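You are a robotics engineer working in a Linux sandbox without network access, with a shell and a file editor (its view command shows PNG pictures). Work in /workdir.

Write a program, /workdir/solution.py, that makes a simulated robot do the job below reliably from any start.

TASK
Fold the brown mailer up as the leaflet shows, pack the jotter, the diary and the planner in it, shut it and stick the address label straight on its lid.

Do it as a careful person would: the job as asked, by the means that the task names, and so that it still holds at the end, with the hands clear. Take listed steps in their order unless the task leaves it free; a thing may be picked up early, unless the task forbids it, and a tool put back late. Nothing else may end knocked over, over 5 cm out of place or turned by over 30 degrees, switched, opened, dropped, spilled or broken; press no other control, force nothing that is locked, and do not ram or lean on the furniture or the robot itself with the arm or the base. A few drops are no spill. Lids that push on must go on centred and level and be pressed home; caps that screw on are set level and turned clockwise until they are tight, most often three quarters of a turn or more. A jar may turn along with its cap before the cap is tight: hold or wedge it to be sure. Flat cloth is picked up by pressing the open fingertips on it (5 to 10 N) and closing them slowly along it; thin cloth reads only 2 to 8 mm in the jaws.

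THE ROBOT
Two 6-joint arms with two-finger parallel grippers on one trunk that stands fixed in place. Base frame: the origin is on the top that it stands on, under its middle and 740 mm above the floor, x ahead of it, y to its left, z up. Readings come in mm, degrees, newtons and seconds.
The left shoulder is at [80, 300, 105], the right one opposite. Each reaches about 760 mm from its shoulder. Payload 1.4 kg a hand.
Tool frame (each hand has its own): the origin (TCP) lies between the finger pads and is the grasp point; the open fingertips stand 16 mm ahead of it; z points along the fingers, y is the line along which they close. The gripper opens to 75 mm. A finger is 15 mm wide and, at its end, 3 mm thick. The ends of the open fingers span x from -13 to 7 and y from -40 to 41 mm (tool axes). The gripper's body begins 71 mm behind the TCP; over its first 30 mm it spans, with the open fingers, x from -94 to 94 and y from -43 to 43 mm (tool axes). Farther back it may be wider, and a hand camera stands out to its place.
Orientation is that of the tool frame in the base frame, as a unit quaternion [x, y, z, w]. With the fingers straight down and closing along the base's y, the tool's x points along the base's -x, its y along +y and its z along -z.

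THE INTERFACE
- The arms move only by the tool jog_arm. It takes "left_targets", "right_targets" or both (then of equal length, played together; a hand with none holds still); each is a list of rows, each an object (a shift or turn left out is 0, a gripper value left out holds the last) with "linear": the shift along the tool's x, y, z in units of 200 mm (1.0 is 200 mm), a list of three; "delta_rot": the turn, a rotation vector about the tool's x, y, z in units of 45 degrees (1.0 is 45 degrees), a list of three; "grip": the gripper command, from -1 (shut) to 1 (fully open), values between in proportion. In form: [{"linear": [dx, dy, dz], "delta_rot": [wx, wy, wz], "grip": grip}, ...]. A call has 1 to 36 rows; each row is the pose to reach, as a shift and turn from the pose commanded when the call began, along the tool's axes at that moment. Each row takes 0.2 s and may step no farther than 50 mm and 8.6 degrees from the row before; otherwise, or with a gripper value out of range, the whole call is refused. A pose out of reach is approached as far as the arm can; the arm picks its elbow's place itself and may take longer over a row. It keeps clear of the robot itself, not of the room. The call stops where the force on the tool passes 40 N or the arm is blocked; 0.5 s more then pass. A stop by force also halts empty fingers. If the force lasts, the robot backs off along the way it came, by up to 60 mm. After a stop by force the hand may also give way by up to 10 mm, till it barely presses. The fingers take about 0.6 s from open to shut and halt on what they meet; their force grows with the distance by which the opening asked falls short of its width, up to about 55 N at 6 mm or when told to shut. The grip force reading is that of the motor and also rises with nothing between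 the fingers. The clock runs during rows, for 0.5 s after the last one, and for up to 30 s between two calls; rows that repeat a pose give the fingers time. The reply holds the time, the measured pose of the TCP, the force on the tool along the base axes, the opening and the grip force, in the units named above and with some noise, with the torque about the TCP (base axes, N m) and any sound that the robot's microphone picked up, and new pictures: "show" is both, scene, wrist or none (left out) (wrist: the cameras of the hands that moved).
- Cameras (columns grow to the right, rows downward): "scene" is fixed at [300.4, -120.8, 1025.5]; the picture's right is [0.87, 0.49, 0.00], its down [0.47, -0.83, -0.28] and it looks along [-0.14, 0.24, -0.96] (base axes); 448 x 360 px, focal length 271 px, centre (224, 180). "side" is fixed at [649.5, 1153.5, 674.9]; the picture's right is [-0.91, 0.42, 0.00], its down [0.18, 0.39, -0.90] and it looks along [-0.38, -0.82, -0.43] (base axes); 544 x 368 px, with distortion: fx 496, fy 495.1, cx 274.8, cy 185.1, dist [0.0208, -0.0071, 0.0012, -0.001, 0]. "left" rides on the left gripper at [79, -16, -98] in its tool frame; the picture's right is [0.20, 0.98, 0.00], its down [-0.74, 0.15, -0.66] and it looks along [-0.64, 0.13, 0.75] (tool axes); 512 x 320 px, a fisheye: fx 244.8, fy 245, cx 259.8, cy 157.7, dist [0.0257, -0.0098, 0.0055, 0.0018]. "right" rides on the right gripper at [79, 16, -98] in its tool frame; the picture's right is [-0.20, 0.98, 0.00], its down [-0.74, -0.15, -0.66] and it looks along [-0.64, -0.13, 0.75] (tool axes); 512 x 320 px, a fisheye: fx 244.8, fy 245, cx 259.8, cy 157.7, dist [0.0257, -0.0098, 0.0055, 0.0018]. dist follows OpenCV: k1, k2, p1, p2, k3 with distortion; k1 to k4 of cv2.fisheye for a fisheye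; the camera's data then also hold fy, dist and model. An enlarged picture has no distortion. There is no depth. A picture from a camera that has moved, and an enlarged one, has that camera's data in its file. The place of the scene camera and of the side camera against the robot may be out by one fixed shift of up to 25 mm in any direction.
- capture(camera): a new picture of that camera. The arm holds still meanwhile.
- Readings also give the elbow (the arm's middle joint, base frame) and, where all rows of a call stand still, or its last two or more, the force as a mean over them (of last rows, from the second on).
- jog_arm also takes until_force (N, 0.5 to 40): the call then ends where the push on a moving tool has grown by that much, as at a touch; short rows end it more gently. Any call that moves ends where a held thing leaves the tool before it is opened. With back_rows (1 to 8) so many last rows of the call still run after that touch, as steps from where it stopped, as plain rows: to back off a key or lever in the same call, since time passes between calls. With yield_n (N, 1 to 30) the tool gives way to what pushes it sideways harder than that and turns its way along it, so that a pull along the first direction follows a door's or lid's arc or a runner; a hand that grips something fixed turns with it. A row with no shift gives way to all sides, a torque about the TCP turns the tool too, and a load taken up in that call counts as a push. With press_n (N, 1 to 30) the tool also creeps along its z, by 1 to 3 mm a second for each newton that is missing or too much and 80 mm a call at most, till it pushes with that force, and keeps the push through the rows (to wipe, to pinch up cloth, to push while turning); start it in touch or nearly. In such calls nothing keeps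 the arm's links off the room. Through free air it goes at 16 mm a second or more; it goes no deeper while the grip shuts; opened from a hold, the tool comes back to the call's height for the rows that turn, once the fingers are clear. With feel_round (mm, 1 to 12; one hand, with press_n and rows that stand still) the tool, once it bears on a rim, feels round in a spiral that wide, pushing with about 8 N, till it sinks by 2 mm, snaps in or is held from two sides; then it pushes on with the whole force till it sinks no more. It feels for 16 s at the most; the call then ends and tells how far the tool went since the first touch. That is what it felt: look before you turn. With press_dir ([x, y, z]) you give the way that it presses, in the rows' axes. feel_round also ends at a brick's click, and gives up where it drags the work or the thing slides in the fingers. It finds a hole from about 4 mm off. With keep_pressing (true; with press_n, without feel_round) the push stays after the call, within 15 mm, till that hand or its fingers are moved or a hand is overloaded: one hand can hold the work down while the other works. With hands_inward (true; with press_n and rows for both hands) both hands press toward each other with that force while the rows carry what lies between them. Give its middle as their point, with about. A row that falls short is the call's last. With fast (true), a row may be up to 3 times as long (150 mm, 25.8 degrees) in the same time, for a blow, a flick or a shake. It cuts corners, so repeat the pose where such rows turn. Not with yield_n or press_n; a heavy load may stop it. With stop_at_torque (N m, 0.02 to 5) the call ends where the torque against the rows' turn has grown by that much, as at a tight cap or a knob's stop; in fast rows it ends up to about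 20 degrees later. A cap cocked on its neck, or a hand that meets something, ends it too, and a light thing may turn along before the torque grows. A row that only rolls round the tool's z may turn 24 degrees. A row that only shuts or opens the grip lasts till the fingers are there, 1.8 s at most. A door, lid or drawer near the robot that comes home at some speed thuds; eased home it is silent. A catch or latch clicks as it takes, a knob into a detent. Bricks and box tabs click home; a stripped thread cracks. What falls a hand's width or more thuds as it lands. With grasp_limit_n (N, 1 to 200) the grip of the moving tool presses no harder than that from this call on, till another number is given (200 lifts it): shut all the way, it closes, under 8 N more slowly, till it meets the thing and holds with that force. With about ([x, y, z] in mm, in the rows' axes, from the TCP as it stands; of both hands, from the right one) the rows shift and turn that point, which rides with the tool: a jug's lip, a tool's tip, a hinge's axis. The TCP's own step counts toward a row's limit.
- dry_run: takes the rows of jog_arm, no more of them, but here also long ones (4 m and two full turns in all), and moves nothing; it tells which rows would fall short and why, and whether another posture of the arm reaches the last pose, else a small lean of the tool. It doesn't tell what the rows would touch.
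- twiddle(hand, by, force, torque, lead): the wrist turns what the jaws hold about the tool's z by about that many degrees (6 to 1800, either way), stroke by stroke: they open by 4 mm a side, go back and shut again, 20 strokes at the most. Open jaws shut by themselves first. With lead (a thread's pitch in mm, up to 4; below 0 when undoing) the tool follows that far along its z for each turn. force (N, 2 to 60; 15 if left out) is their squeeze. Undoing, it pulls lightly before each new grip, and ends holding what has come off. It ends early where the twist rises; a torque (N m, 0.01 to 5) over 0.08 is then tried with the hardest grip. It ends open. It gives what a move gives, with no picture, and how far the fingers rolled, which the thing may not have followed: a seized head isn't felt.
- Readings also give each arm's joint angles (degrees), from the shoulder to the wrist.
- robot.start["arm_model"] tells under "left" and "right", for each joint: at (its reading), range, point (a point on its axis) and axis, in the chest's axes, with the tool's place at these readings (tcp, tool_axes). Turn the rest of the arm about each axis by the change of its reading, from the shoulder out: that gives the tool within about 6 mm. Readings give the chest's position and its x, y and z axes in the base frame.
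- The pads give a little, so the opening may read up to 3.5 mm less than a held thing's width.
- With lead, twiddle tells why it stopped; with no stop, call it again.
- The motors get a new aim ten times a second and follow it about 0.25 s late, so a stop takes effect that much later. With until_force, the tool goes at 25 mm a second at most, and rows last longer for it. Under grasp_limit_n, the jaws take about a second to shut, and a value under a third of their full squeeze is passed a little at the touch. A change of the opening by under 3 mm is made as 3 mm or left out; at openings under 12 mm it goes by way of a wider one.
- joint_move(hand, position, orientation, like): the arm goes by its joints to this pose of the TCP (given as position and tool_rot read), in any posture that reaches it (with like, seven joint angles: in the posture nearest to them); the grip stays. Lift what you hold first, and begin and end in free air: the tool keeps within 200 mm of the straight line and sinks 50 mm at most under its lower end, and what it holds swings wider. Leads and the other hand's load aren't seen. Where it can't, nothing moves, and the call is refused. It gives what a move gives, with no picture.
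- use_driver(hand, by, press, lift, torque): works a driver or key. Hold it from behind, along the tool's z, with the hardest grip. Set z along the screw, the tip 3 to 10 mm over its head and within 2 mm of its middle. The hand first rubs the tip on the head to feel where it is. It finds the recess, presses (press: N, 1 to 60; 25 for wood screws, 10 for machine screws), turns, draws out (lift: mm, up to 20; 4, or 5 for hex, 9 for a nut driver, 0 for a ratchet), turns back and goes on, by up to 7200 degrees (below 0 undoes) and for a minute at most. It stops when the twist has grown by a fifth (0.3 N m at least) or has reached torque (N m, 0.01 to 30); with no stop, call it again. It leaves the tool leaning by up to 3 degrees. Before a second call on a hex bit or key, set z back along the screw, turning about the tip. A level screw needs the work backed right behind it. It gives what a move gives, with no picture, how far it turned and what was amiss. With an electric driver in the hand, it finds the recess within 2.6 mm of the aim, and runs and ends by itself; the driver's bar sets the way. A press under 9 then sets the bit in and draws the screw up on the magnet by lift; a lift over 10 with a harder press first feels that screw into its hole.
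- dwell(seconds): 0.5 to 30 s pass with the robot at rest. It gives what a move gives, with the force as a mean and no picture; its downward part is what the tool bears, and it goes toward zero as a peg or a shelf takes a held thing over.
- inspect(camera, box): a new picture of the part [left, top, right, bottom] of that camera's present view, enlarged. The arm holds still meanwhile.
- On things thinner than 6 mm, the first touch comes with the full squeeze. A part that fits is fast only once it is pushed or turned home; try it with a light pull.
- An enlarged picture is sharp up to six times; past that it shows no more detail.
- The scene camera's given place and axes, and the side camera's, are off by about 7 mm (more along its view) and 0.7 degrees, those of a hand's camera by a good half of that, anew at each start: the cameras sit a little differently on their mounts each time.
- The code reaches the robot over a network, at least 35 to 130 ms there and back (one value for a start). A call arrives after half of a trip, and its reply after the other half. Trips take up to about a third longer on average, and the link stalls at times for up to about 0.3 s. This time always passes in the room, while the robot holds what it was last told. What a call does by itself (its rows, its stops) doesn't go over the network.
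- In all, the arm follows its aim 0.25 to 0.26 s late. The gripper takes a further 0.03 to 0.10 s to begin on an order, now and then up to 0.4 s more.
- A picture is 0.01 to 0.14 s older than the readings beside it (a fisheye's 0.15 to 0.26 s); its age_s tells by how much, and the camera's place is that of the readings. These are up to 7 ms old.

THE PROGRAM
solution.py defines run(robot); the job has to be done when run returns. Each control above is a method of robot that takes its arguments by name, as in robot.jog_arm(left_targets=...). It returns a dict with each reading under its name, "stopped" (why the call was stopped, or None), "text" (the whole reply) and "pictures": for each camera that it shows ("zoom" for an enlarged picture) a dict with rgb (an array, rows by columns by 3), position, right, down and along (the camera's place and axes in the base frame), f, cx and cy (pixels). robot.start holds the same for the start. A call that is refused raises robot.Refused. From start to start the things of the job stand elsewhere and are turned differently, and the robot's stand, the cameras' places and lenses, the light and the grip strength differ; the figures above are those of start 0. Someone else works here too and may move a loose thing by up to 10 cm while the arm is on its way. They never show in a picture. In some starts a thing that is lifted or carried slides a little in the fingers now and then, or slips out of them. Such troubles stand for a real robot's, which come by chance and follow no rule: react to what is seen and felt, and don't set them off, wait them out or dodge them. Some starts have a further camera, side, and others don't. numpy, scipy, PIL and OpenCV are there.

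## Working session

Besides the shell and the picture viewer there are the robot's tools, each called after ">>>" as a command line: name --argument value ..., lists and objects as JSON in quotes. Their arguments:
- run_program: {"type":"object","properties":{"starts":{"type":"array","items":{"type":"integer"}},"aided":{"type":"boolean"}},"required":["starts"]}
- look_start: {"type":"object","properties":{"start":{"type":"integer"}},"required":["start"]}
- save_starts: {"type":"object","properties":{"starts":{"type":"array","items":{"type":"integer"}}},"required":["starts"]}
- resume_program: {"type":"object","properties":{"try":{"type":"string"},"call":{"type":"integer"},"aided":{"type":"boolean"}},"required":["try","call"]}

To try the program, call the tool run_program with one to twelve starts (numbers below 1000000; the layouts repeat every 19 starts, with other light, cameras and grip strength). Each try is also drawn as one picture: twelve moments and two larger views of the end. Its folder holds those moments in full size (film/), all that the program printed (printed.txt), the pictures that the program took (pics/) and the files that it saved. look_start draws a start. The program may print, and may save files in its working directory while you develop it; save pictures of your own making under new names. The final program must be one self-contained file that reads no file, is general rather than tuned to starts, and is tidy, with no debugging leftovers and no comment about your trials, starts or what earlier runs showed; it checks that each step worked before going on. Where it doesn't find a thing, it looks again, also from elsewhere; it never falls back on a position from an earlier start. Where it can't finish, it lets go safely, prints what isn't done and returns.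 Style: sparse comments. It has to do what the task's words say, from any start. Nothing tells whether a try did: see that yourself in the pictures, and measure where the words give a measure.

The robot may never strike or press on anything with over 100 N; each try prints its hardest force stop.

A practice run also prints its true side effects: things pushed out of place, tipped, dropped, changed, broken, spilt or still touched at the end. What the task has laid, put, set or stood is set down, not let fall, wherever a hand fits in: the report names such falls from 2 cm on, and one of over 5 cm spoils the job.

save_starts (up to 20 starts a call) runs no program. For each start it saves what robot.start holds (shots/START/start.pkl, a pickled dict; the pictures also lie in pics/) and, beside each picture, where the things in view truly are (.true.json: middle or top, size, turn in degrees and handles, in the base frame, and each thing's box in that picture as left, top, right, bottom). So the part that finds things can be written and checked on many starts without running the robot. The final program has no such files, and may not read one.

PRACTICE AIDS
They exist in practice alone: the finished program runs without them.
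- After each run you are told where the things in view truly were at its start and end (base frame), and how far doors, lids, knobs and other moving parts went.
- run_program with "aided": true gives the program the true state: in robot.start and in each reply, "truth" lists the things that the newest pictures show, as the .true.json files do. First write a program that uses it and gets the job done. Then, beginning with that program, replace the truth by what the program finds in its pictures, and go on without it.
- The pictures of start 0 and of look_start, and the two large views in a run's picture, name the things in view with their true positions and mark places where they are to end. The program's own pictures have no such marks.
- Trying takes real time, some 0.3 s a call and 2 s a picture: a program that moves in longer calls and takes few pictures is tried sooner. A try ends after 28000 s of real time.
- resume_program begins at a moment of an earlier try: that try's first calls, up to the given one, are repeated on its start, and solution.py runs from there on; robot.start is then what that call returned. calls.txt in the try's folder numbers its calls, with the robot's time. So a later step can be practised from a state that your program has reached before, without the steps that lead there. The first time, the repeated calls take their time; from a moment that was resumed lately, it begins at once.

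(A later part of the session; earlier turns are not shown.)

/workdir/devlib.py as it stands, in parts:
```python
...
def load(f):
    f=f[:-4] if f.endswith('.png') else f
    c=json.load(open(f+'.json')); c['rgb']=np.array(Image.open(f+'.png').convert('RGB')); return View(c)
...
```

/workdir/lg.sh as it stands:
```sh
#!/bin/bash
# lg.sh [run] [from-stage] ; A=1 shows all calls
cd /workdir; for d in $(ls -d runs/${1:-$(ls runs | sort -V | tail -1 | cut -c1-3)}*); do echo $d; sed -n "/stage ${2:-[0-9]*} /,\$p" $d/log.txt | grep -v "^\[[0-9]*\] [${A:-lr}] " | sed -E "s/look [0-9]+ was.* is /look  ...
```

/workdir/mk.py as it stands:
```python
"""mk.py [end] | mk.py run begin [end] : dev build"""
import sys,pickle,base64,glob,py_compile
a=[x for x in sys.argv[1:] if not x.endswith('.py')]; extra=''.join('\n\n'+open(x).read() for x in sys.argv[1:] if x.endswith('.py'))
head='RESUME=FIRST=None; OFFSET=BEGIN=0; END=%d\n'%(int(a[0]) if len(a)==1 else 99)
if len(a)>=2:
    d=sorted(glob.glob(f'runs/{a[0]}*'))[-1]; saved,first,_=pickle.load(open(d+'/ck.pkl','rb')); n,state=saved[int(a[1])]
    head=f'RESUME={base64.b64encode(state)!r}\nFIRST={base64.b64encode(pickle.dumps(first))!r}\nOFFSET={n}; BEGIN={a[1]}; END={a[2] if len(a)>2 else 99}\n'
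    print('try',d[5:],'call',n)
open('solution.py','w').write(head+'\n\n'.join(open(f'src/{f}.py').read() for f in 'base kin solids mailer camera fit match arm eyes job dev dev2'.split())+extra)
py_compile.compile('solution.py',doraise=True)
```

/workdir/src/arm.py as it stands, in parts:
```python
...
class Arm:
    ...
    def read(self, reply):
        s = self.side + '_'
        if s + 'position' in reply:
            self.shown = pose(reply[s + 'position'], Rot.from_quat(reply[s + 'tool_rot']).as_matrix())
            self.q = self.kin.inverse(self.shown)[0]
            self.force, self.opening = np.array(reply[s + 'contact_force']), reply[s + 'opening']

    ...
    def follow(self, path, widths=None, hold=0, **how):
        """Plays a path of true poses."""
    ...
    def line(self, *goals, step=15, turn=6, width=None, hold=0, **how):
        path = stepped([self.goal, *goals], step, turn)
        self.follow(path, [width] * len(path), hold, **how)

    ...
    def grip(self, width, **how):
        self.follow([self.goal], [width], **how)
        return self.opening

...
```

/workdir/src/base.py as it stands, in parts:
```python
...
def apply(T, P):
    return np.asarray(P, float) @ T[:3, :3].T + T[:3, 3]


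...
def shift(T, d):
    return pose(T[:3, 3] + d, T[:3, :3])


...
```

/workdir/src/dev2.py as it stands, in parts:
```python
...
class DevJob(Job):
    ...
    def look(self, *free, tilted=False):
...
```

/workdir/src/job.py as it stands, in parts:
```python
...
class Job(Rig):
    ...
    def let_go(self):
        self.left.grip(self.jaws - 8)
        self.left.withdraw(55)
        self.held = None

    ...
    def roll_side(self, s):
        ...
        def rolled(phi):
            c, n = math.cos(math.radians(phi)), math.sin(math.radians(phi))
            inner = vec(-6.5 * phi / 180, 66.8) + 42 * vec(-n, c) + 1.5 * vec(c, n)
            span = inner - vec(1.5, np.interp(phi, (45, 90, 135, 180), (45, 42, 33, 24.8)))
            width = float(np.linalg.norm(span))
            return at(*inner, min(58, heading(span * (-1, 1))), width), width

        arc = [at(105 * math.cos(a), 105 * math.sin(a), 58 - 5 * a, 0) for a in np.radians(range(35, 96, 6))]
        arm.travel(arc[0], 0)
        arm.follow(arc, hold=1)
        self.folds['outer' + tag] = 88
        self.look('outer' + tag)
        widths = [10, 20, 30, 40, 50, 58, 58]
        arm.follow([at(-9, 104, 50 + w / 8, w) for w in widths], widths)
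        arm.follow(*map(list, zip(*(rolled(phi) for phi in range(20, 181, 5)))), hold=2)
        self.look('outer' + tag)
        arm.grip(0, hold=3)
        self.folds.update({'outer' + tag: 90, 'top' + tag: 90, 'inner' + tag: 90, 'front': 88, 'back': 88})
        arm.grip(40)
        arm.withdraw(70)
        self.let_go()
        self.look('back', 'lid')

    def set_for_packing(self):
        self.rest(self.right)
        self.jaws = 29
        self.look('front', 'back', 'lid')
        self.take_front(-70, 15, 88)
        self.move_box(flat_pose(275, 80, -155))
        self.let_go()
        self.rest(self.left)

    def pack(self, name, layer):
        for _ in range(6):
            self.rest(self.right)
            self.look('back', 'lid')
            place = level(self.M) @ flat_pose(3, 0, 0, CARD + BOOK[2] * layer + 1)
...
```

>>> run_program --starts '[15,13,8]' --aided true

```text
start 15: the program ran to its end; ended at 406 s after 139 calls; force stops 0; side effects: none; picture: runs/065_start15/film.png
truly, at the start (base frame, mm): brown mailer middle [234.0, 311.0, 2.0], turned 71.0 degrees; jotter middle [272.0, -33.0, 8.0], turned 70.0 degrees; brown mailer inside top [230.0, 312.0, 3.0], turned 71.0 degrees; diary middle [130.0, -33.0, 8.0], turned 72.0 degrees; planner middle [22.0, 116.0, 8.0], turned 82.0 degrees; address label middle [121.0, 635.0, 75.0], turned 101.0 degrees; brown mailer front wall middle [320.0, 282.0, 2.0], turned to 0.0 degrees (shut 90.0, open 0.0); brown mailer right front ear middle [358.0, 397.0, 2.0], turned to -0.0 degrees (shut 90.0, open 0.0); brown mailer left front ear middle [280.0, 167.0, 2.0], turned to -0.0 degrees (shut 90.0, open 0.0); brown mailer right outer wall middle [276.0, 435.0, 2.0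], turned to -0.0 degrees (shut 90.0, open 0.0); brown mailer right wall top middle [287.0, 469.0, 2.0], turned to 0.0 degrees (shut 90.0, open 0.0); spare roller middle [208.0, -200.0, 17.0], turned 90.0 degrees; rubber roller middle [148.0, -350.0, 145.0], turned 90.0 degrees; worn roller middle [148.0, -350.0, 99.0], turned 90.0 degrees; brown mailer right inner wall middle [299.0, 502.0, 2.0], turned to 0.0 degrees (shut 90.0, open 0.0); brown mailer left outer wall middle [192.0, 187.0, 2.0], turned to -0.0 degrees (shut 90.0, open 0.0)
truly, at the end (base frame, mm): brown mailer middle [286.0, 115.0, 2.0], turned 78.0 degrees; jotter middle [296.0, -248.0, 8.0], turned 0.0 degrees; brown mailer inside top [282.0, 115.0, 3.0], turned 78.0 degrees; diary middle [297.0, -349.0, 8.0], turned 179.0 degrees; planner middle [296.0, -448.0, 8.0], turned 180.0 degrees; address label middle [121.0, 635.0, 75.0], turned 101.0 degrees; brown mailer left back ear middle [199.0, 9.0, 32.0], turned to -5.1 degrees (shut 90.0, open 0.0); brown mailer left lid wing middle [193.0, 20.0, 124.0], turned to 0.1 degrees (shut 90.0, open 0.0); brown mailer left wall top middle [253.0, -49.0, 2.0], turned to 1.0 degrees (shut 90.0, open 0.0); brown mailer left inner wall middle [246.0, -83.0, 3.0], turned to 1.0 degrees (shut 90.0, open 0.0); brown mailer left outer wall middle [260.0, -14.0, 2.0], turned to 0.1 degrees (shut 90.0, open 0.0); brown mailer left front ear middle [326.0, -17.0, 32.0], turned to -10.4 degrees (shut 90.0, open 0.0); spare roller middle [208.0, -200.0, 17.0], turned 90.0 degrees; brown mailer back wall middle [226.0, 127.0, 34.0], turned to 85.3 degrees (shut 90.0, open 0.0); brown mailer lid middle [216.0, 129.0, 123.0], turned to -2.9 degrees (shut 90.0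, open 0.0); brown mailer front wall middle [346.0, 102.0, 34.0], turned to 86.8 degrees (shut 90.0, open 0.0)
truly, parts that move: brown mailer front wall turns from 90 (shut) to 0 (open) degrees: 0 at the start, 0 to 148.6 on the way, 86.8 at the end; brown mailer right front ear turns from 90 (shut) to 0 (open) degrees: -0 at the start, -28.7 to 0.1 on the way, -13.9 at the end; brown mailer left front ear turns from 90 (shut) to 0 (open) degrees: -0 at the start, -28.7 to 0.6 on the way, -10.4 at the end; brown mailer right outer wall turns from 90 (shut) to 0 (open) degrees: -0 at the start, -0 to 4.9 on the way, 4.1 at the end; brown mailer right wall top turns from 90 (shut) to 0 (open) degrees: 0 at the start, -0.1 to 2.2 on the way, 2.2 at the end; brown mailer right inner wall turns from 90 (shut) to 0 (open) degrees: 0 at the start, -0.1 to 1.8 on the way, 1.8 at the end; brown mailer left outer wall turns from 90 (shut) to 0 (open) degrees: -0 at the start, -0 to 5 on the way, 0.1 at the end; brown mailer right back ear turns from 90 (shut) to 0 (open) degrees: 0 at the start, 0 to 1.1 on the way, 1.1 at the end
EXC

start 13: the program ran to its end; ended at 757 s after 282 calls; force stops 1, the hardest at 44 N; side effects: order left inner is still touched; picture: runs/065_start13/film.png
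truly, at the start (base frame, mm): brown mailer middle [225.0, 146.0, 2.0], turned 63.0 degrees; jotter middle [309.0, -163.0, 8.0], turned 114.0 degrees; brown mailer inside top [222.0, 148.0, 3.0], turned 63.0 degrees; diary middle [193.0, -162.0, 8.0], turned 112.0 degrees; planner middle [48.0, -132.0, 8.0], turned 107.0 degrees; address label middle [215.0, 479.0, 75.0], turned 105.0 degrees; brown mailer right inner wall middle [316.0, 327.0, 2.0], turned to 0.0 degrees (shut 90.0, open 0.0); brown mailer right front ear middle [360.0, 214.0, 2.0], turned to -0.0 degrees (shut 90.0, open 0.0); brown mailer right wall top middle [300.0, 295.0, 2.0], turned to 0.0 degrees (shut 90.0, open 0.0); brown mailer right outer wall middle [284.0, 263.0, 2.0], turned to -0.0 degrees (shut 90.0, open 0.0); spare roller middle [258.0, -350.0, 17.0], turned 90.0 degrees; brown mailer right back ear middle [199.0, 295.0, 2.0], turned to 0.0 degrees (shut 90.0, open 0.0); brown mailer front wall middle [307.0, 105.0, 2.0], turned to 0.0 degrees (shut 90.0, open 0.0); worn roller middle [198.0, -500.0, 99.0], turned 90.0 degrees; nylon spacer middle [198.0, -500.0, 76.0], turned 90.0 degrees; rubber roller middle [198.0, -500.0, 53.0], turned 90.0 degrees
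truly, at the end (base frame, mm): brown mailer middle [312.0, 141.0, 2.0], turned -108.0 degrees; jotter middle [347.0, -247.0, 8.0], turned 180.0 degrees; brown mailer inside top [316.0, 140.0, 3.0], turned -108.0 degrees; diary middle [348.0, -348.0, 8.0], turned -1.0 degrees; planner middle [348.0, -444.0, 8.0], turned -1.0 degrees; address label middle [215.0, 479.0, 75.0], turned 105.0 degrees; brown mailer left front ear middle [298.0, 225.0, 32.0], turned to 137.3 degrees (shut 90.0, open 0.0); brown mailer left inner wall middle [339.0, 221.0, 65.0], turned to 77.2 degrees (shut 90.0, open 0.0); brown mailer front wall middle [257.0, 159.0, 34.0], turned to 92.1 degrees (shut 90.0, open 0.0); brown mailer left wall top middle [349.0, 252.0, 67.0], turned to 39.3 degrees (shut 90.0, open 0.0); brown mailer left outer wall middle [347.0, 244.0, 33.0], turned to 71.8 degrees (shut 90.0, open 0.0); brown mailer left back ear middle [374.0, 200.0, 32.0], turned to 137.5 degrees (shut 90.0, open 0.0); brown mailer back wall middle [367.0, 123.0, 34.0], turned to 92.1 degrees (shut 90.0, open 0.0); brown mailer left lid wing middle [406.0, 227.0, 124.0], turned to 1.1 degrees (shut 90.0, open 0.0); brown mailer lid middle [372.0, 121.0, 124.0], turned to -8.0 degrees (shut 90.0, open 0.0); brown mailer right front ear middle [252.0, 61.0, 32.0], turned to 89.4 degrees (shut 90.0, open 0.0)
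truly, parts that move: brown mailer right inner wall turns from 90 (shut) to 0 (open) degrees: 0 at the start, -0.1 to 110.6 on the way, 62.8 at the end; brown mailer right front ear turns from 90 (shut) to 0 (open) degrees: -0 at the start, -33.3 to 162.3 on the way, 89.4 at the end; brown mailer right wall top turns from 90 (shut) to 0 (open) degrees: 0 at the start, -0.1 to 69.9 on the way, 42.1 at the end; brown mailer right outer wall turns from 90 (shut) to 0 (open) degrees: -0 at the start, -0 to 91.4 on the way, 51.9 at the end; brown mailer right back ear turns from 90 (shut) to 0 (open) degrees: 0 at the start, -10.8 to 166 on the way, 87 at the end; brown mailer front wall turns from 90 (shut) to 0 (open) degrees: 0 at the start, 0 to 149.6 on the way, 92.1 at the end; brown mailer left front ear turns from 90 (shut) to 0 (open) degrees: -0 at the start, -33.3 to 166 on the way, 137.3 at the end; brown mailer back wall turns from 90 (shut) to 0 (open) degrees: -0 at the start, -1.6 to 146.1 on the way, 92.1 at the end
EXC

start 8: the program ran to its end; ended at 597 s after 203 calls; force stops 0; side effects: order front is still touched; order right dust is still touched; picture: runs/065_start8/film.png
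truly, at the start (base frame, mm): brown mailer middle [193.0, 184.0, 2.0], turned 98.0 degrees; jotter middle [260.0, -97.0, 8.0], turned 101.0 degrees; brown mailer inside top [189.0, 184.0, 3.0], turned 98.0 degrees; diary middle [144.0, -147.0, 8.0], turned 116.0 degrees; planner middle [15.0, -160.0, 8.0], turned 57.0 degrees; address label middle [156.0, 511.0, 75.0], turned 91.0 degrees; brown mailer right front ear middle [265.0, 317.0, 2.0], turned to -0.0 degrees (shut 90.0, open 0.0); brown mailer front wall middle [283.0, 197.0, 2.0], turned to 0.0 degrees (shut 90.0, open 0.0); spare roller middle [208.0, -300.0, 17.0], turned 90.0 degrees; brown mailer right outer wall middle [175.0, 314.0, 2.0], turned to -0.0 degrees (shut 90.0, open 0.0); brown mailer right wall top middle [170.0, 350.0, 2.0], turned to 0.0 degrees (shut 90.0, open 0.0); brown mailer left front ear middle [299.0, 77.0, 2.0], turned to -0.0 degrees (shut 90.0, open 0.0); brown mailer right inner wall middle [165.0, 385.0, 2.0], turned to 0.0 degrees (shut 90.0, open 0.0); nylon spacer middle [148.0, -450.0, 122.0], turned 90.0 degrees; worn roller middle [148.0, -450.0, 99.0], turned 90.0 degrees; nylon spacer middle [148.0, -450.0, 76.0], turned 90.0 degrees
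truly, at the end (base frame, mm): brown mailer middle [277.0, 143.0, 32.0], turned 95.0 degrees; jotter middle [298.0, -253.0, 8.0], turned 1.0 degrees; brown mailer inside top [273.0, 143.0, 33.0], turned 95.0 degrees; diary middle [300.0, -351.0, 8.0], turned -179.0 degrees; planner middle [298.0, -457.0, 8.0], turned 179.0 degrees; address label middle [156.0, 511.0, 75.0], turned 91.0 degrees; brown mailer left inner wall middle [295.0, -55.0, 65.0], turned to 0.3 degrees (shut 90.0, open 0.0); brown mailer right front ear middle [334.0, 273.0, 49.0], turned to -16.6 degrees (shut 90.0, open 0.0); brown mailer left wall top middle [292.0, -21.0, 59.0], turned to 0.4 degrees (shut 90.0, open 0.0); brown mailer front wall middle [337.0, 155.0, 70.0], turned to 79.7 degrees (shut 90.0, open 0.0); brown mailer left outer wall middle [288.0, 14.0, 53.0], turned to 0.1 degrees (shut 90.0, open 0.0); brown mailer right outer wall middle [265.0, 272.0, 13.0], turned to 3.9 degrees (shut 90.0, open 0.0); brown mailer left front ear middle [319.0, 63.0, 86.0], turned to 97.9 degrees (shut 90.0, open 0.0); brown mailer right wall top middle [262.0, 308.0, 10.0], turned to 1.7 degrees (shut 90.0, open 0.0); brown mailer left back ear middle [234.0, 52.0, 81.0], turned to 93.8 degrees (shut 90.0, open 0.0); brown mailer right inner wall middle [258.0, 343.0, 8.0], turned to 1.4 degrees (shut 90.0, open 0.0)
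truly, parts that move: brown mailer right front ear turns from 90 (shut) to 0 (open) degrees: -0 at the start, -33.5 to 0.6 on the way, -16.6 at the end; brown mailer front wall turns from 90 (shut) to 0 (open) degrees: 0 at the start, 0 to 149.6 on the way, 79.7 at the end; brown mailer right outer wall turns from 90 (shut) to 0 (open) degrees: -0 at the start, -0 to 3.9 on the way, 3.9 at the end; brown mailer right wall top turns from 90 (shut) to 0 (open) degrees: 0 at the start, 0 to 1.7 on the way, 1.7 at the end; brown mailer left front ear turns from 90 (shut) to 0 (open) degrees: -0 at the start, -33.5 to 163.1 on the way, 97.9 at the end; brown mailer right inner wall turns from 90 (shut) to 0 (open) degrees: 0 at the start, 0 to 1.4 on the way, 1.4 at the end; brown mailer left inner wall turns from 90 (shut) to 0 (open) degrees: 0 at the start, 0 to 0.4 on the way, 0.3 at the end; brown mailer left wall top turns from 90 (shut) to 0 (open) degrees: 0 at the start, -0.1 to 0.5 on the way, 0.4 at the end
EXC
```

```bash
cd /workdir && N=999 ./lg.sh 065_start15 1 | grep -v "^ " | tail -32; grep -h "Trouble:" runs/065*/log.txt; N=999 ./lg.sh 065_start8 7 | grep -v "^ "; N=999 ./lg.sh 065_start13 10 | grep -v "^ "
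```

```text
runs/065_start15
[38] #### stage 1 clear_table
[39] # find jotter 0.74 (-1,-1,0) -0 t0,0
[40] # find diary 0.80 (-0,1,0) -0 t0,0
[41] # find planner 0.72 (1,-2,0) -0 t0,0
[44] # sight jotter 0.81 [0.0, 0.0] (-1,-1,0) -0 t0,0
[55] # sight diary 0.87 [-0.0, -1.5] (-0,-0,0) -0 t0,0
[66] # sight planner 0.87 [-2.5, 1.5] (-1,0,0) -0 t0,0
[76] #### stage 2 slide_blank
[77] # look (229,315,0) -18 t0,-0 
[82] # look (260,236,0) -24 t0,0 
[87] # look (295,164,0) -28 t-0,0 
[92] # look (338,161,0) -24 t-1,1 
[97] # look (306,159,0) -26 t0,0 
[102] # look (302,159,0) -26 t0,0 
[103] #### stage 3 raise_front
[112] #### stage 4 set_front
[113] # look (302,163,1) -26 t-0,0 f=65
[121] #### stage 5 raise_back
[123] # look (354,148,72) 0 t-20,-6 t+=2 o+=5 f=84 fe-=-14
[135] # look (285,127,31) -9 t-0,32 f=87 b=145 fe-=-7 o-=5 be-=-19 l=-3
[139] # Traceback (most recent call last):
<run_path>.Trouble: no free way for the right arm

<run_path>.Trouble: the left arm: stopped in row 6 (left hand): the force on the tool passed its limit at 44 N (the readings are from after the stop); the commanded pose is now the measured one
<run_path>.Trouble: no free way for the right arm
<run_path>.Trouble: no free way for the right arm
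runs/065_start8
[180] #### stage 7 fold_ear[-1, 'back']
[181] # look (274,143,0) 5 t-0,0 f=86 fe-=-13 b=83 l=-4 be+=-11
[187] # look (274,142,0) 5 t-0,-0 f=86 be-=156 b=64 l=-4
[191] # look (274,142,0) 5 t-0,-0 f=86 fe-=-13 be-=94 b=64 l=-4
[191] #### stage 8 fold_ear[-1, 'front']
[192] # look (274,142,0) 5 t-0,-0 f=86 fe-=-13 be-=94 b=64 l=-4
[197] # look (274,142,0) 5 t-0,-0 f=86 fe-=163 be-=94 b=64
[201] # look (274,142,0) 5 t-0,-0 f=86 fe-=98 be-=94 b=65
[201] #### stage 9 raise_flap[-1]
[203] # look (276,150,31) 6 t-9,-6 o+=4 f=80 fe-=98 be-=94 b=66
[203] # Traceback (most recent call last):
<run_path>.Trouble: no free way for the right arm

runs/065_start13
[171] #### stage 10 right_back[-1]
[173] # look (276,146,0) 5 t0,0 f=80 b=71 o-=48 be-=93
[177] # look (276,147,6) 4 t-0,6 f=86 b=92 o-=47 be-=93 w-=11
[179] # look (276,147,0) 4 t-0,0 f=80 b=85 o-=46 l=-7
[184] # look (261,155,0) -34 t-0,-0 f=79 b=83 fe-=100 l=-8
[188] #### stage 11 roll_side[-1]
[189] # look (261,155,0) -34 t0,-0 f=90 b=81 fe-=100 l=-8
[194] # look (261,155,0) -33 t-0,-0 f=90 b=81 o-=91 fe-=100 be-=93 t-=11 l=-8 i-=9
[196] ! 552.1 [217, 72, 44] e [-2, 3, 5] 1 F [-1, 0, 0] o 9.6 {'stopped': 'stopped in row 35 (right hand): the held thing left the tool; the commanded pose is now th'}
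[197] # look (262,158,0) -34 t0,0 f=90 b=83 t-=72 i-=108
[203] # look (262,158,0) -34 t0,-0 f=90 b=83 t-=71 l=-8 i-=108
[203] #### stage 12 hold_for[1]
[204] # look (262,158,0) -34 t0,-0 f=90 b=83 t-=71 l=-8 i-=108
[217] #### stage 13 fold_ear[1, 'back']
[218] # look (280,156,1) 168 t0,-1 f=83 b=82 o-=82 be-=88 t-=49 l=-9 i-=72
[223] # look (281,156,1) 168 t0,-1 f=83 b=83 o-=82 be+=166 t-=49 l=-9 i-=72
[227] # look (282,156,0) 168 t0,-1 f=83 b=83 o-=82 fe-=88 be-=88 t-=49 l=-9 i-=73
[227] #### stage 14 fold_ear[1, 'front']
[228] # look (282,156,0) 168 t0,-1 f=83 b=83 o-=82 fe-=88 be-=88 t-=49 l=-9 i-=73
[232] # look (282,156,0) 168 t-0,-0 f=83 b=83 fe+=162 o-=82 fe-=88 be+=100 be-=88 t-=49 i-=73
[236] # look (282,156,0) 168 t0,-0 f=83 b=84 fe+=97 o-=82 fe-=88 be-=88 t-=49 i-=73
[236] #### stage 15 raise_flap[1]
[238] # look (266,166,23) -179 t13,-1 f=84 b=84 fe+=97 o-=82 fe-=88 be-=88 t-=49 i-=73
[244] # look (277,164,1) -177 t0,0 o+=47 f=84 b=84 o-=82 fe-=88 be-=88 t-=49 i-=74
[244] #### stage 16 right_back[1]
[246] # look (279,150,0) 171 t-0,-0 o+=47 f=83 b=84 o-=82 fe-=88 be-=88 t-=49 l=-9 i-=74
[249] # look (278,149,0) 170 t0,-0 o+=47 f=83 b=92 o-=82 fe-=88 be+=99 t-=49 w+=9 i-=74
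[251] # look (277,149,0) 170 t0,-0 o+=47 f=84 b=86 o-=82 fe-=88 t-=49 l=-7 i-=74
[253] # look (286,146,0) 169 t0,-0 o+=47 f=83 b=84 o-=82 fe-=88 be+=99 t-=48 l=-7 i-=75
[262] #### stage 17 roll_side[1]
[263] # look (295,138,8) 167 t4,-2 o+=46 f=84 b=82 o-=83 fe-=88 be+=99 be-=88 t-=46 l=-8 i-=78
[266] # look (296,143,5) 168 t2,-1 i+=3 t+=4 o+=91 f=84 b=82 fe+=97 o-=83 fe-=88 be+=99 t-=46 i-=77
[268] ! 735.7 [268, 57, 43] e [7, 9, 3] 3 F [0, 1, 0] o 9.3 {'stopped': 'stopped in row 34 (right hand): the held thing left the tool; the commanded pose is now th'}
[270] # look (303,149,1) 167 t0,-1 i+=111 t+=69 f=84 b=83 o-=83 fe-=88 t-=47 i-=77
[276] # look (313,146,0) 163 t0,-0 i+=63 t+=42 o+=52 f=82 b=82 o-=52 fe-=87 be+=87 t-=42 i-=62
[276] #### stage 18 set_for_packing
[279] # look (313,146,0) 162 t0,-0 f=82 b=82 o-=52 fe-=87 be-=87 t-=42 l=-8 i-=62
[282] ! 757.2 [265, 223, 75] e [-6, -9, 28] 5 F [-1, -1, 4] o 29.4 {'stopped': 'stopped in row 6 (left hand): the force on the tool passed its limit at 44 N (the readings'}
[282] # n take_front
<run_path>.Trouble: the left arm: stopped in row 6 (left hand): the force on the tool passed its limit at 44 N (the readings are from after the stop); the commanded pose is now the measured one
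```

```bash
cd /workdir && sed -n '/stage 11 /,/stage 12 /p' runs/065_start13/log.txt | cut -c1-260; sed -n '/stage 17 /,/stage 18 /p' runs/045_start1/log.txt | cut -c1-260; sed -n '/stage 11 /,/stage 12 /p' runs/042_start1/log.txt | cut -c1-260; python3 - <<'EOF'
import pickle
L=pickle.load(open('/workdir/runs/065_start13/log.pkl','rb'))
for n in (195,196,198): print(L[n][2]['text'][:700].replace('\n',' | ') if n==196 else '', L[n][2].get('right_grip_force'),L[n][2].get('right_opening'))
for t in L[197][2]['truth']:
    if 'left' in t['name']: print(t)
EOF
```

```text
[188] #### stage 11 roll_side[-1]
[189] # look 190 was (261,155,0) -34 t0,0 is (261,155,0) -34 t0,-0 f=90 b=81 fe+=-13 fe-=100 be+=-9 l=-8
[190] r 536.1 [180, -44, 37] e [14, -28, -30] 19 F [1, 1, 0] o 0.0 
[191] r 537.8 [167, -16, 64] e [2, -1, -4] 1 F [0, 2, 0] o 0.0 
[192] r 538.8 [166, -15, 68] e [0, 1, 1] 0 F [0, 0, 2] o 0.0 
[193] r 541.8 [216, 63, 112] e [-2, -1, -1] 1 F [-2, -3, 0] o 0.0 
[194] # look 195 was (261,155,0) -34 t0,-0 is (261,155,0) -33 t-0,-0 f=90 b=81 fe+=-13 o-=91 fe-=100 be-=93 t-=11 l=-8 i-=9
[195] r 544.0 [211, 54, 96] e [2, 4, 9] 2 F [0, 0, 2] o 58.2 
[196] ! 552.1 [217, 72, 44] e [-2, 3, 5] 1 F [-1, 0, 0] o 9.6 {'stopped': 'stopped in row 35 (right hand): the held thing left the tool; the commanded pose is now th'}
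[197] # look 198 was (261,155,0) -33 t-0,-0 is (262,158,0) -34 t0,0 f=90 b=83 fe+=-13 o-=90 fe-=90 be-=90 t-=72 i-=108
[198] r 553.7 [218, 71, 43] e [-1, 3, 4] 1 F [1, 3, 10] o 8.6 
[199] r 554.8 [218, 70, 41] e [-1, 1, 2] 1 F [-1, 1, 2] o 39.4 
[200] r 556.4 [237, 56, 103] e [0, -1, -2] 0 F [-2, -2, -3] o 39.4 
[201] l 557.6 [354, 188, 46] e [1, 1, 1] 0 F [-1, 2, 0] o 51.8 
[202] l 559.0 [365, 206, 96] e [1, 2, 0] 1 F [-1, 0, -2] o 51.8 
[203] # look 204 was (262,158,0) -34 t0,0 is (262,158,0) -34 t0,-0 f=90 b=83 fe+=-13 o-=90 fe-=90 be-=90 t-=71 l=-8 i-=108
[203] #### stage 12 hold_for[1]
[262] #### stage 17 roll_side[1]
[263] # look 264 was (271,147,0) 169 t0,0 is (270,148,0) 169 t-0,-0 o+=45 fe-=90 i-=101 t-=78 f=90 b=91 o-=90 be-=90 l=-3
[264] r 706.8 [215, -39, 68] e [-2, 0, 1] 0 F [1, 0, 1] o 0.0 
[265] r 707.7 [219, -40, 68] e [1, -1, 1] 0 F [-1, 0, 1] o 0.0 
[266] r 710.7 [239, 52, 111] e [3, -2, -2] 0 F [0, -4, 0] o 0.0 
[267] # look 268 was (270,148,0) 169 t-0,-0 is (271,149,0) 169 t-0,-0 i+=8 fe+=94 t+=11 o+=90 fe-=90 i-=101 t-=78 f=90 b=90 o-=90 l=-3
[268] r 712.7 [236, 36, 86] e [3, -2, 0] 0 F [-1, -1, 2] o 57.6 
[269] ! 721.1 [243, 59, 42] e [7, 0, 4] 2 F [-2, -1, 2] o 9.6 {'stopped': 'stopped in row 35 (right hand): the held thing left the tool; the commanded pose is now th', 'heard': 'click, click'}
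[270] # look 271 was (271,149,0) 169 t-0,-0 is (271,151,0) 170 t0,-0 i+=98 fe+=90 t+=82 o+=90 fe-=90 i-=101 t-=78 f=90 b=91 o-=90 be+=90
[271] r 722.6 [243, 59, 42] e [0, 0, 0] 0 F [-1, 0, 2] o 8.6 
[272] r 723.6 [242, 58, 40] e [-1, -1, -2] 0 F [0, 1, 0] o 39.6 
[273] r 725.1 [207, 65, 100] e [0, 0, -1] 0 F [-1, -1, -2] o 39.6 
[274] l 726.3 [227, 229, 46] e [-1, 2, 1] 0 F [0, 0, -1] o 50.2 
[275] l 727.6 [230, 243, 98] e [0, 2, 0] 1 F [0, 0, -2] o 50.2 
[276] # look 277 was (271,151,0) 170 t0,-0 is (271,151,0) 170 t0,-0 i+=98 fe+=90 t+=82 o+=90 fe-=90 i-=101 t-=78 f=90 b=91 o-=90 be+=90
[195] #### stage 11 roll_side[-1]
[196] # look 197 was (265,151,0) -29 t0,0 is (264,152,0) -29 t0,-0 fe+=-11 fe-=99 f=90 b=83 be+=-9 l=-3
[197] r 537.4 [183, -29, 67] e [-1, -3, -1] 0 F [1, 1, -2] o 0.0 
[198] r 538.4 [183, -26, 68] e [-1, 0, 0] 0 F [0, -1, 1] o 0.0 
[199] r 541.3 [228, 58, 111] e [-3, 0, -2] 1 F [-1, -3, 0] o 0.0 
[200] # look 201 was (264,152,0) -29 t0,-0 is (264,152,0) -29 t-0,0 fe+=-11 fe-=99 i-=9 t-=11 f=90 b=83 o-=91 be-=94 l=-3
[201] r 543.4 [219, 44, 87] e [-3, 1, 0] 1 F [0, -1, 2] o 57.8 
[202] ! 551.7 [229, 64, 44] e [-4, 2, 6] 1 F [0, -1, 1] o 9.6 {'stopped': 'stopped in row 35 (right hand): the held thing left the tool; the commanded pose is now th'}
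[203] # look 204 was (264,152,0) -29 t-0,0 is (265,154,0) -29 t-0,0 fe+=-11 fe-=90 i-=101 t-=80 f=90 b=84 o-=90 be-=90 l=-3
[204] r 553.3 [229, 64, 44] e [0, 0, 0] 0 F [1, 2, 2] o 8.6 
[205] r 554.3 [229, 63, 43] e [0, 0, -1] 0 F [-2, -2, -1] o 39.6 
[206] r 555.9 [260, 47, 105] e [0, 1, 1] 1 F [-3, -3, -2] o 39.6 
[207] l 557.0 [352, 184, 46] e [1, -1, 2] 0 F [-1, 0, 1] o 49.7 
[208] l 558.4 [359, 196, 100] e [1, -2, 2] 0 F [-1, 0, -2] o 49.7 
[209] # look 210 was (265,154,0) -29 t-0,0 is (265,154,0) -29 t0,-0 fe+=-11 fe-=90 i-=100 t-=79 f=90 b=83 o-=90 be-=90 l=-3
 0.2 58.2
clock: 552.1 | left_position: [352.8, 180.9, 51.2] | left_tool_rot: [0.861, 0.469, -0.159, 0.116] | left_contact_force: [0.4, 0.2, -0.2] | left_mean force: [2.31, 1.56, 3.99] | left_torque: [0.0, 0.03, -0.06] | left_opening: 2.2 | left_grip_force: 60.0 | left_joint angles: [17.6, 11.8, 0.0, 107.7, 63.8, 67.5, -105.9] | left_elbow: [129.9, 278.0, 363.1] | right_position: [216.0, 67.5, 47.0] | right_tool_rot: [0.928, -0.337, -0.147, -0.055] | right_contact_force: [-0.8, -0.2, 0.2] | right_mean force: [1.37, 2.69, 4.22] | right_torque: [-0.01, 0.03, -0.02] | right_opening: 9.6 | right_grip_force: 2.6 | right_joint angles: [65.7, 27.4, 0.0, 87.1, 60.3, 72.7, -73.6] | right_elbow: [117.8, -171.1, 339.0] | right joints allow a turn ab 2.6 9.6
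 56.0 8.6
{'name': 'brown mailer left inner wall', 'centre': [210.0, 79.0, 37.0], 'handles': [[210.0, 79.0, 12.0]], 'moves': 'turns', 'axis': [-0.82, 0.57, 0.0], 'pivot': [210.0, 78.0, 69.0], 'now': 107.9, 'shut_open': [90.0, 0.0]}
{'name': 'brown mailer left outer wall', 'centre': [206.0, 73.0, 34.0], 'moves': 'turns', 'axis': [-0.82, 0.57, 0.0], 'pivot': [206.0, 73.0, 2.0], 'now': 89.9, 'shut_open': [90.0, 0.0]}
{'name': 'brown mailer left front ear', 'centre': [235.0, 57.0, 33.0], 'handles': [[218.0, 69.0, 29.0]], 'moves': 'turns', 'axis': [0.0, 0.0, -1.0], 'pivot': [257.0, 42.0, 35.0], 'now': 89.6, 'shut_open': [90.0, 0.0]}
{'name': 'brown mailer left wall top', 'centre': [208.0, 76.0, 68.0], 'moves': 'turns', 'axis': [-0.82, 0.57, 0.0], 'pivot': [206.0, 73.0, 67.0], 'now': 71.7, 'shut_open': [90.0, 0.0]}
{'name': 'brown mailer left back ear', 'centre': [178.0, 97.0, 36.0], 'handles': [[195.0, 85.0, 34.0]], 'moves': 'turns', 'axis': [-0.1, 0.07, 0.99], 'pivot': [156.0, 112.0, 35.0], 'now': 89.6, 'shut_open': [90.0, 0.0]}
```

```bash
cd /workdir && python3 - <<'EOF'
s=open('/workdir/src/job.py').read()
old=s[s.index("        arm.follow(*map(list, zip(*(rolled(phi)"):s.index("    def set_for_packing(")]
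new='''        arm.follow(*map(list, zip(*(rolled(phi) for phi in range(20, 181, 5)))), hold=2)
        self.look('outer' + tag)
        arm.line(shift(rolled(180)[0], (0, 0, -11)), step=3, hold=1)
        self.look('outer' + tag)
        arm.grip(0, hold=3)
        self.look('outer' + tag)
        self.folds.update({'outer' + tag: 90, 'top' + tag: 90, 'inner' + tag: 90, 'front': 88, 'back': 88})
        top = arm.T
        top = shift(top, (0, 0, 68 - apply(top, (-2, 0, 16))[2]))
        arm.grip(24)
        arm.line(shift(top, (0, 0, 14)))
        self.look('outer' + tag)
        arm.grip(0)
        arm.line(top, step=5)
        arm.follow([top] * 10, press_n=14)
        arm.told = arm.shown
        self.look('outer' + tag)
        arm.line(shift(top, (0, 0, 30)))
        self.let_go()
        self.look('back', 'lid')

'''
open('/workdir/src/job.py','w').write(s.replace(old,new))
EOF
sed -i 's/; s\/i\[+-\]=(9\[5-9\]|10\[0-3\]) ?\/\/g; s\/t\[+-\]=(7\[6-9\]|8\[0-4\]) ?\/\/g//' lg.sh; python3 mk.py 065_start13 11 13
```

```text
try 065_start13 call 188
```

>>> resume_program --try "065_start13" --call 188 --aided true

```text
start 13: the program ran to its end; ended at 588 s after 30 calls; force stops 1, the hardest at 54 N; side effects: order left inner is still touched; picture: runs/066_start13/film.png
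truly, at the start (base frame, mm): brown mailer middle [225.0, 146.0, 2.0], turned 63.0 degrees; jotter middle [309.0, -163.0, 8.0], turned 114.0 degrees; brown mailer inside top [222.0, 148.0, 3.0], turned 63.0 degrees; diary middle [193.0, -162.0, 8.0], turned 112.0 degrees; planner middle [48.0, -132.0, 8.0], turned 107.0 degrees; address label middle [215.0, 479.0, 75.0], turned 105.0 degrees; brown mailer right inner wall middle [316.0, 327.0, 2.0], turned to 0.0 degrees (shut 90.0, open 0.0); brown mailer right front ear middle [360.0, 214.0, 2.0], turned to -0.0 degrees (shut 90.0, open 0.0); brown mailer right wall top middle [300.0, 295.0, 2.0], turned to 0.0 degrees (shut 90.0, open 0.0); brown mailer right outer wall middle [284.0, 263.0, 2.0], turned to -0.0 degrees (shut 90.0, open 0.0); spare roller middle [258.0, -350.0, 17.0], turned 90.0 degrees; brown mailer right back ear middle [199.0, 295.0, 2.0], turned to 0.0 degrees (shut 90.0, open 0.0); brown mailer front wall middle [307.0, 105.0, 2.0], turned to 0.0 degrees (shut 90.0, open 0.0); worn roller middle [198.0, -500.0, 99.0], turned 90.0 degrees; nylon spacer middle [198.0, -500.0, 76.0], turned 90.0 degrees; rubber roller middle [198.0, -500.0, 53.0], turned 90.0 degrees
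truly, at the end (base frame, mm): brown mailer middle [260.0, 154.0, 2.0], turned 55.0 degrees; jotter middle [347.0, -247.0, 8.0], turned 180.0 degrees; brown mailer inside top [257.0, 157.0, 3.0], turned 55.0 degrees; diary middle [348.0, -348.0, 8.0], turned -1.0 degrees; planner middle [348.0, -444.0, 8.0], turned -1.0 degrees; address label middle [215.0, 479.0, 75.0], turned 105.0 degrees; brown mailer left front ear middle [233.0, 57.0, 33.0], turned to 89.5 degrees (shut 90.0, open 0.0); brown mailer left inner wall middle [212.0, 85.0, 65.0], turned to 75.2 degrees (shut 90.0, open 0.0); brown mailer front wall middle [309.0, 121.0, 34.0], turned to 89.6 degrees (shut 90.0, open 0.0); brown mailer left wall top middle [194.0, 57.0, 66.0], turned to 41.3 degrees (shut 90.0, open 0.0); brown mailer left outer wall middle [199.0, 65.0, 33.0], turned to 71.3 degrees (shut 90.0, open 0.0); brown mailer left back ear middle [184.0, 116.0, 32.0], turned to 139.0 degrees (shut 90.0, open 0.0); brown mailer left lid wing middle [146.0, 98.0, 124.0], turned to 1.3 degrees (shut 90.0, open 0.0); brown mailer back wall middle [213.0, 187.0, 34.0], turned to 92.1 degrees (shut 90.0, open 0.0); brown mailer lid middle [208.0, 190.0, 124.0], turned to -8.5 degrees (shut 90.0, open 0.0); brown mailer right front ear middle [382.0, 217.0, 33.0], turned to -12.8 degrees (shut 90.0, open 0.0)
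truly, parts that move: brown mailer right inner wall turns from 90 (shut) to 0 (open) degrees: 0 at the start, -0.1 to 1.7 on the way, 1.1 at the end; brown mailer right front ear turns from 90 (shut) to 0 (open) degrees: -0 at the start, -33.3 to -0 on the way, -12.8 at the end; brown mailer right wall top turns from 90 (shut) to 0 (open) degrees: 0 at the start, -0.1 to 2.4 on the way, 1 at the end; brown mailer right outer wall turns from 90 (shut) to 0 (open) degrees: -0 at the start, -0 to 5.1 on the way, 0.8 at the end; brown mailer right back ear turns from 90 (shut) to 0 (open) degrees: 0 at the start, -10.8 to 1.2 on the way, -8.6 at the end; brown mailer front wall turns from 90 (shut) to 0 (open) degrees: 0 at the start, 0 to 149.6 on the way, 89.6 at the end; brown mailer left front ear turns from 90 (shut) to 0 (open) degrees: -0 at the start, -33.3 to 166 on the way, 89.5 at the end; brown mailer back wall turns from 90 (shut) to 0 (open) degrees: -0 at the start, -1.6 to 146.1 on the way, 92.1 at the end
EXC
```

```bash
cd /workdir && A=x ./lg.sh 066
```

```text
runs/066_start13
[188] #### stage 11 roll_side[-1]
[189] # look (261,155,0) -34 t0,-0 f=90 b=81 fe-=100 l=-8
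[190] r 536.1 [180, -44, 38] e [14, -28, -30] 19 F [1, -1, 3] o 0.0 
[191] r 537.8 [168, -16, 64] e [2, -1, -4] 1 F [1, 2, 1] o 0.0 
[192] r 538.8 [166, -15, 68] e [0, 0, 0] 0 F [0, 1, 0] o 0.0 
[193] r 541.8 [217, 63, 112] e [-2, -1, -1] 1 F [-2, -5, 0] o 0.0 
[194] # look (261,155,0) -33 t-0,-0 f=90 b=81 o-=91 fe-=100 be-=93 t-=12 l=-8 i-=9
[195] r 544.0 [211, 54, 95] e [1, 4, 9] 2 F [0, 0, 3] o 58.2 
[196] ! 552.2 [218, 72, 43] e [-1, 3, 4] 1 F [1, 0, 0] o 9.0 {'stopped': 'stopped in row 35 (right hand): the held thing left the tool; the commanded pose is now th'}
[197] # look (262,158,0) -34 t0,0 f=90 b=83 t-=69 i-=111
[198] r 554.5 [218, 71, 31] e [-1, 2, 3] 1 F [-1, 0, 4] o 9.0 
[199] # look (262,157,0) -34 t0,0 f=90 b=83 t-=69 i-=111
[200] r 556.2 [218, 70, 30] e [0, 1, 1] 1 F [-1, -1, 0] o 8.3 
[201] # look (262,157,0) -34 t0,0 f=90 b=83 t-=69 i-=111
[202] r 557.4 [219, 70, 29] e [0, 1, 1] 1 F [0, -1, 2] o 24.3 
[203] r 559.5 [218, 68, 96] e [-1, -2, -1] 1 F [0, 0, -1] o 24.6 
[204] # look (259,154,2) -34 t-1,-0 f=90 b=81 o-=64 t-=43 l=-9 i-=65
[205] r 560.7 [218, 69, 96] e [-1, -1, 0] 0 F [-1, -2, -1] o 0.0 
[206] r 562.0 [219, 71, 86] e [0, 1, 4] 1 F [1, 3, 9] o 0.0 
[207] r 564.6 [221, 78, 84] e [3, 8, 2] 3 F [2, -1, 13] o 0.0 
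[208] # look (261,158,0) -34 t0,-0 f=90 b=82 o-=62 be-=106 t-=45 l=-9 i-=70
[209] r 565.8 [215, 65, 104] e [-4, -5, -8] 2 F [-1, -4, -2] o 0.0 
[210] l 567.0 [353, 189, 46] e [0, 2, 1] 0 F [-2, 1, 0] o 51.5 
[211] l 568.4 [365, 205, 96] e [1, 1, 0] 0 F [-2, 0, -1] o 51.5 
[212] # look (261,158,0) -34 t0,-0 f=90 b=82 o-=52 be-=93 t-=42 l=-9 i-=64
[212] #### stage 12 hold_for[1]
[213] # look (261,158,0) -34 t0,-0 f=90 b=82 o-=52 be-=93 t-=42 l=-9 i-=64
[214] r 575.8 [499, -269, 189] e [-1, 1, -1] 1 F [-1, 1, -2] o 0.0 
[215] l 576.8 [365, 205, 96] e [1, 1, 1] 0 F [0, 0, 0] o 59.5 
[216] l 584.8 [262, 50, 99] e [-1, 1, 2] 1 F [-1, 2, 0] o 59.5 
[217] l 585.6 [263, 50, 98] e [-1, 1, 1] 1 F [1, -1, 0] o 59.5 
[218] ! 588.1 [275, 73, 76] e [3, 5, 29] 3 F [-1, 3, 5] o 59.5 {'stopped': 'stopped in row 6 (left hand): the force on the tool passed its limit at 54 N (the readings'}
[218] # n take_front
    arm.line(G, step=10)
    ~~~~~~~~^^^^^^^^^^^^
  File "solution.py", line 675, in line
    self.follow(path, [width] * len(path), hold, **how)
    ~~~~~~~~~~~^^^^^^^^^^^^^^^^^^^^^^^^^^^^^^^^^^^^^^^^
  File "solution.py", line 671, in follow
    raise Trouble(f'the {self.side} arm: {why}')
<run_path>.Trouble: the left arm: stopped in row 6 (left hand): the force on the tool passed its limit at 54 N (the readings are from after the stop); the commanded pose is now the measured one
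```

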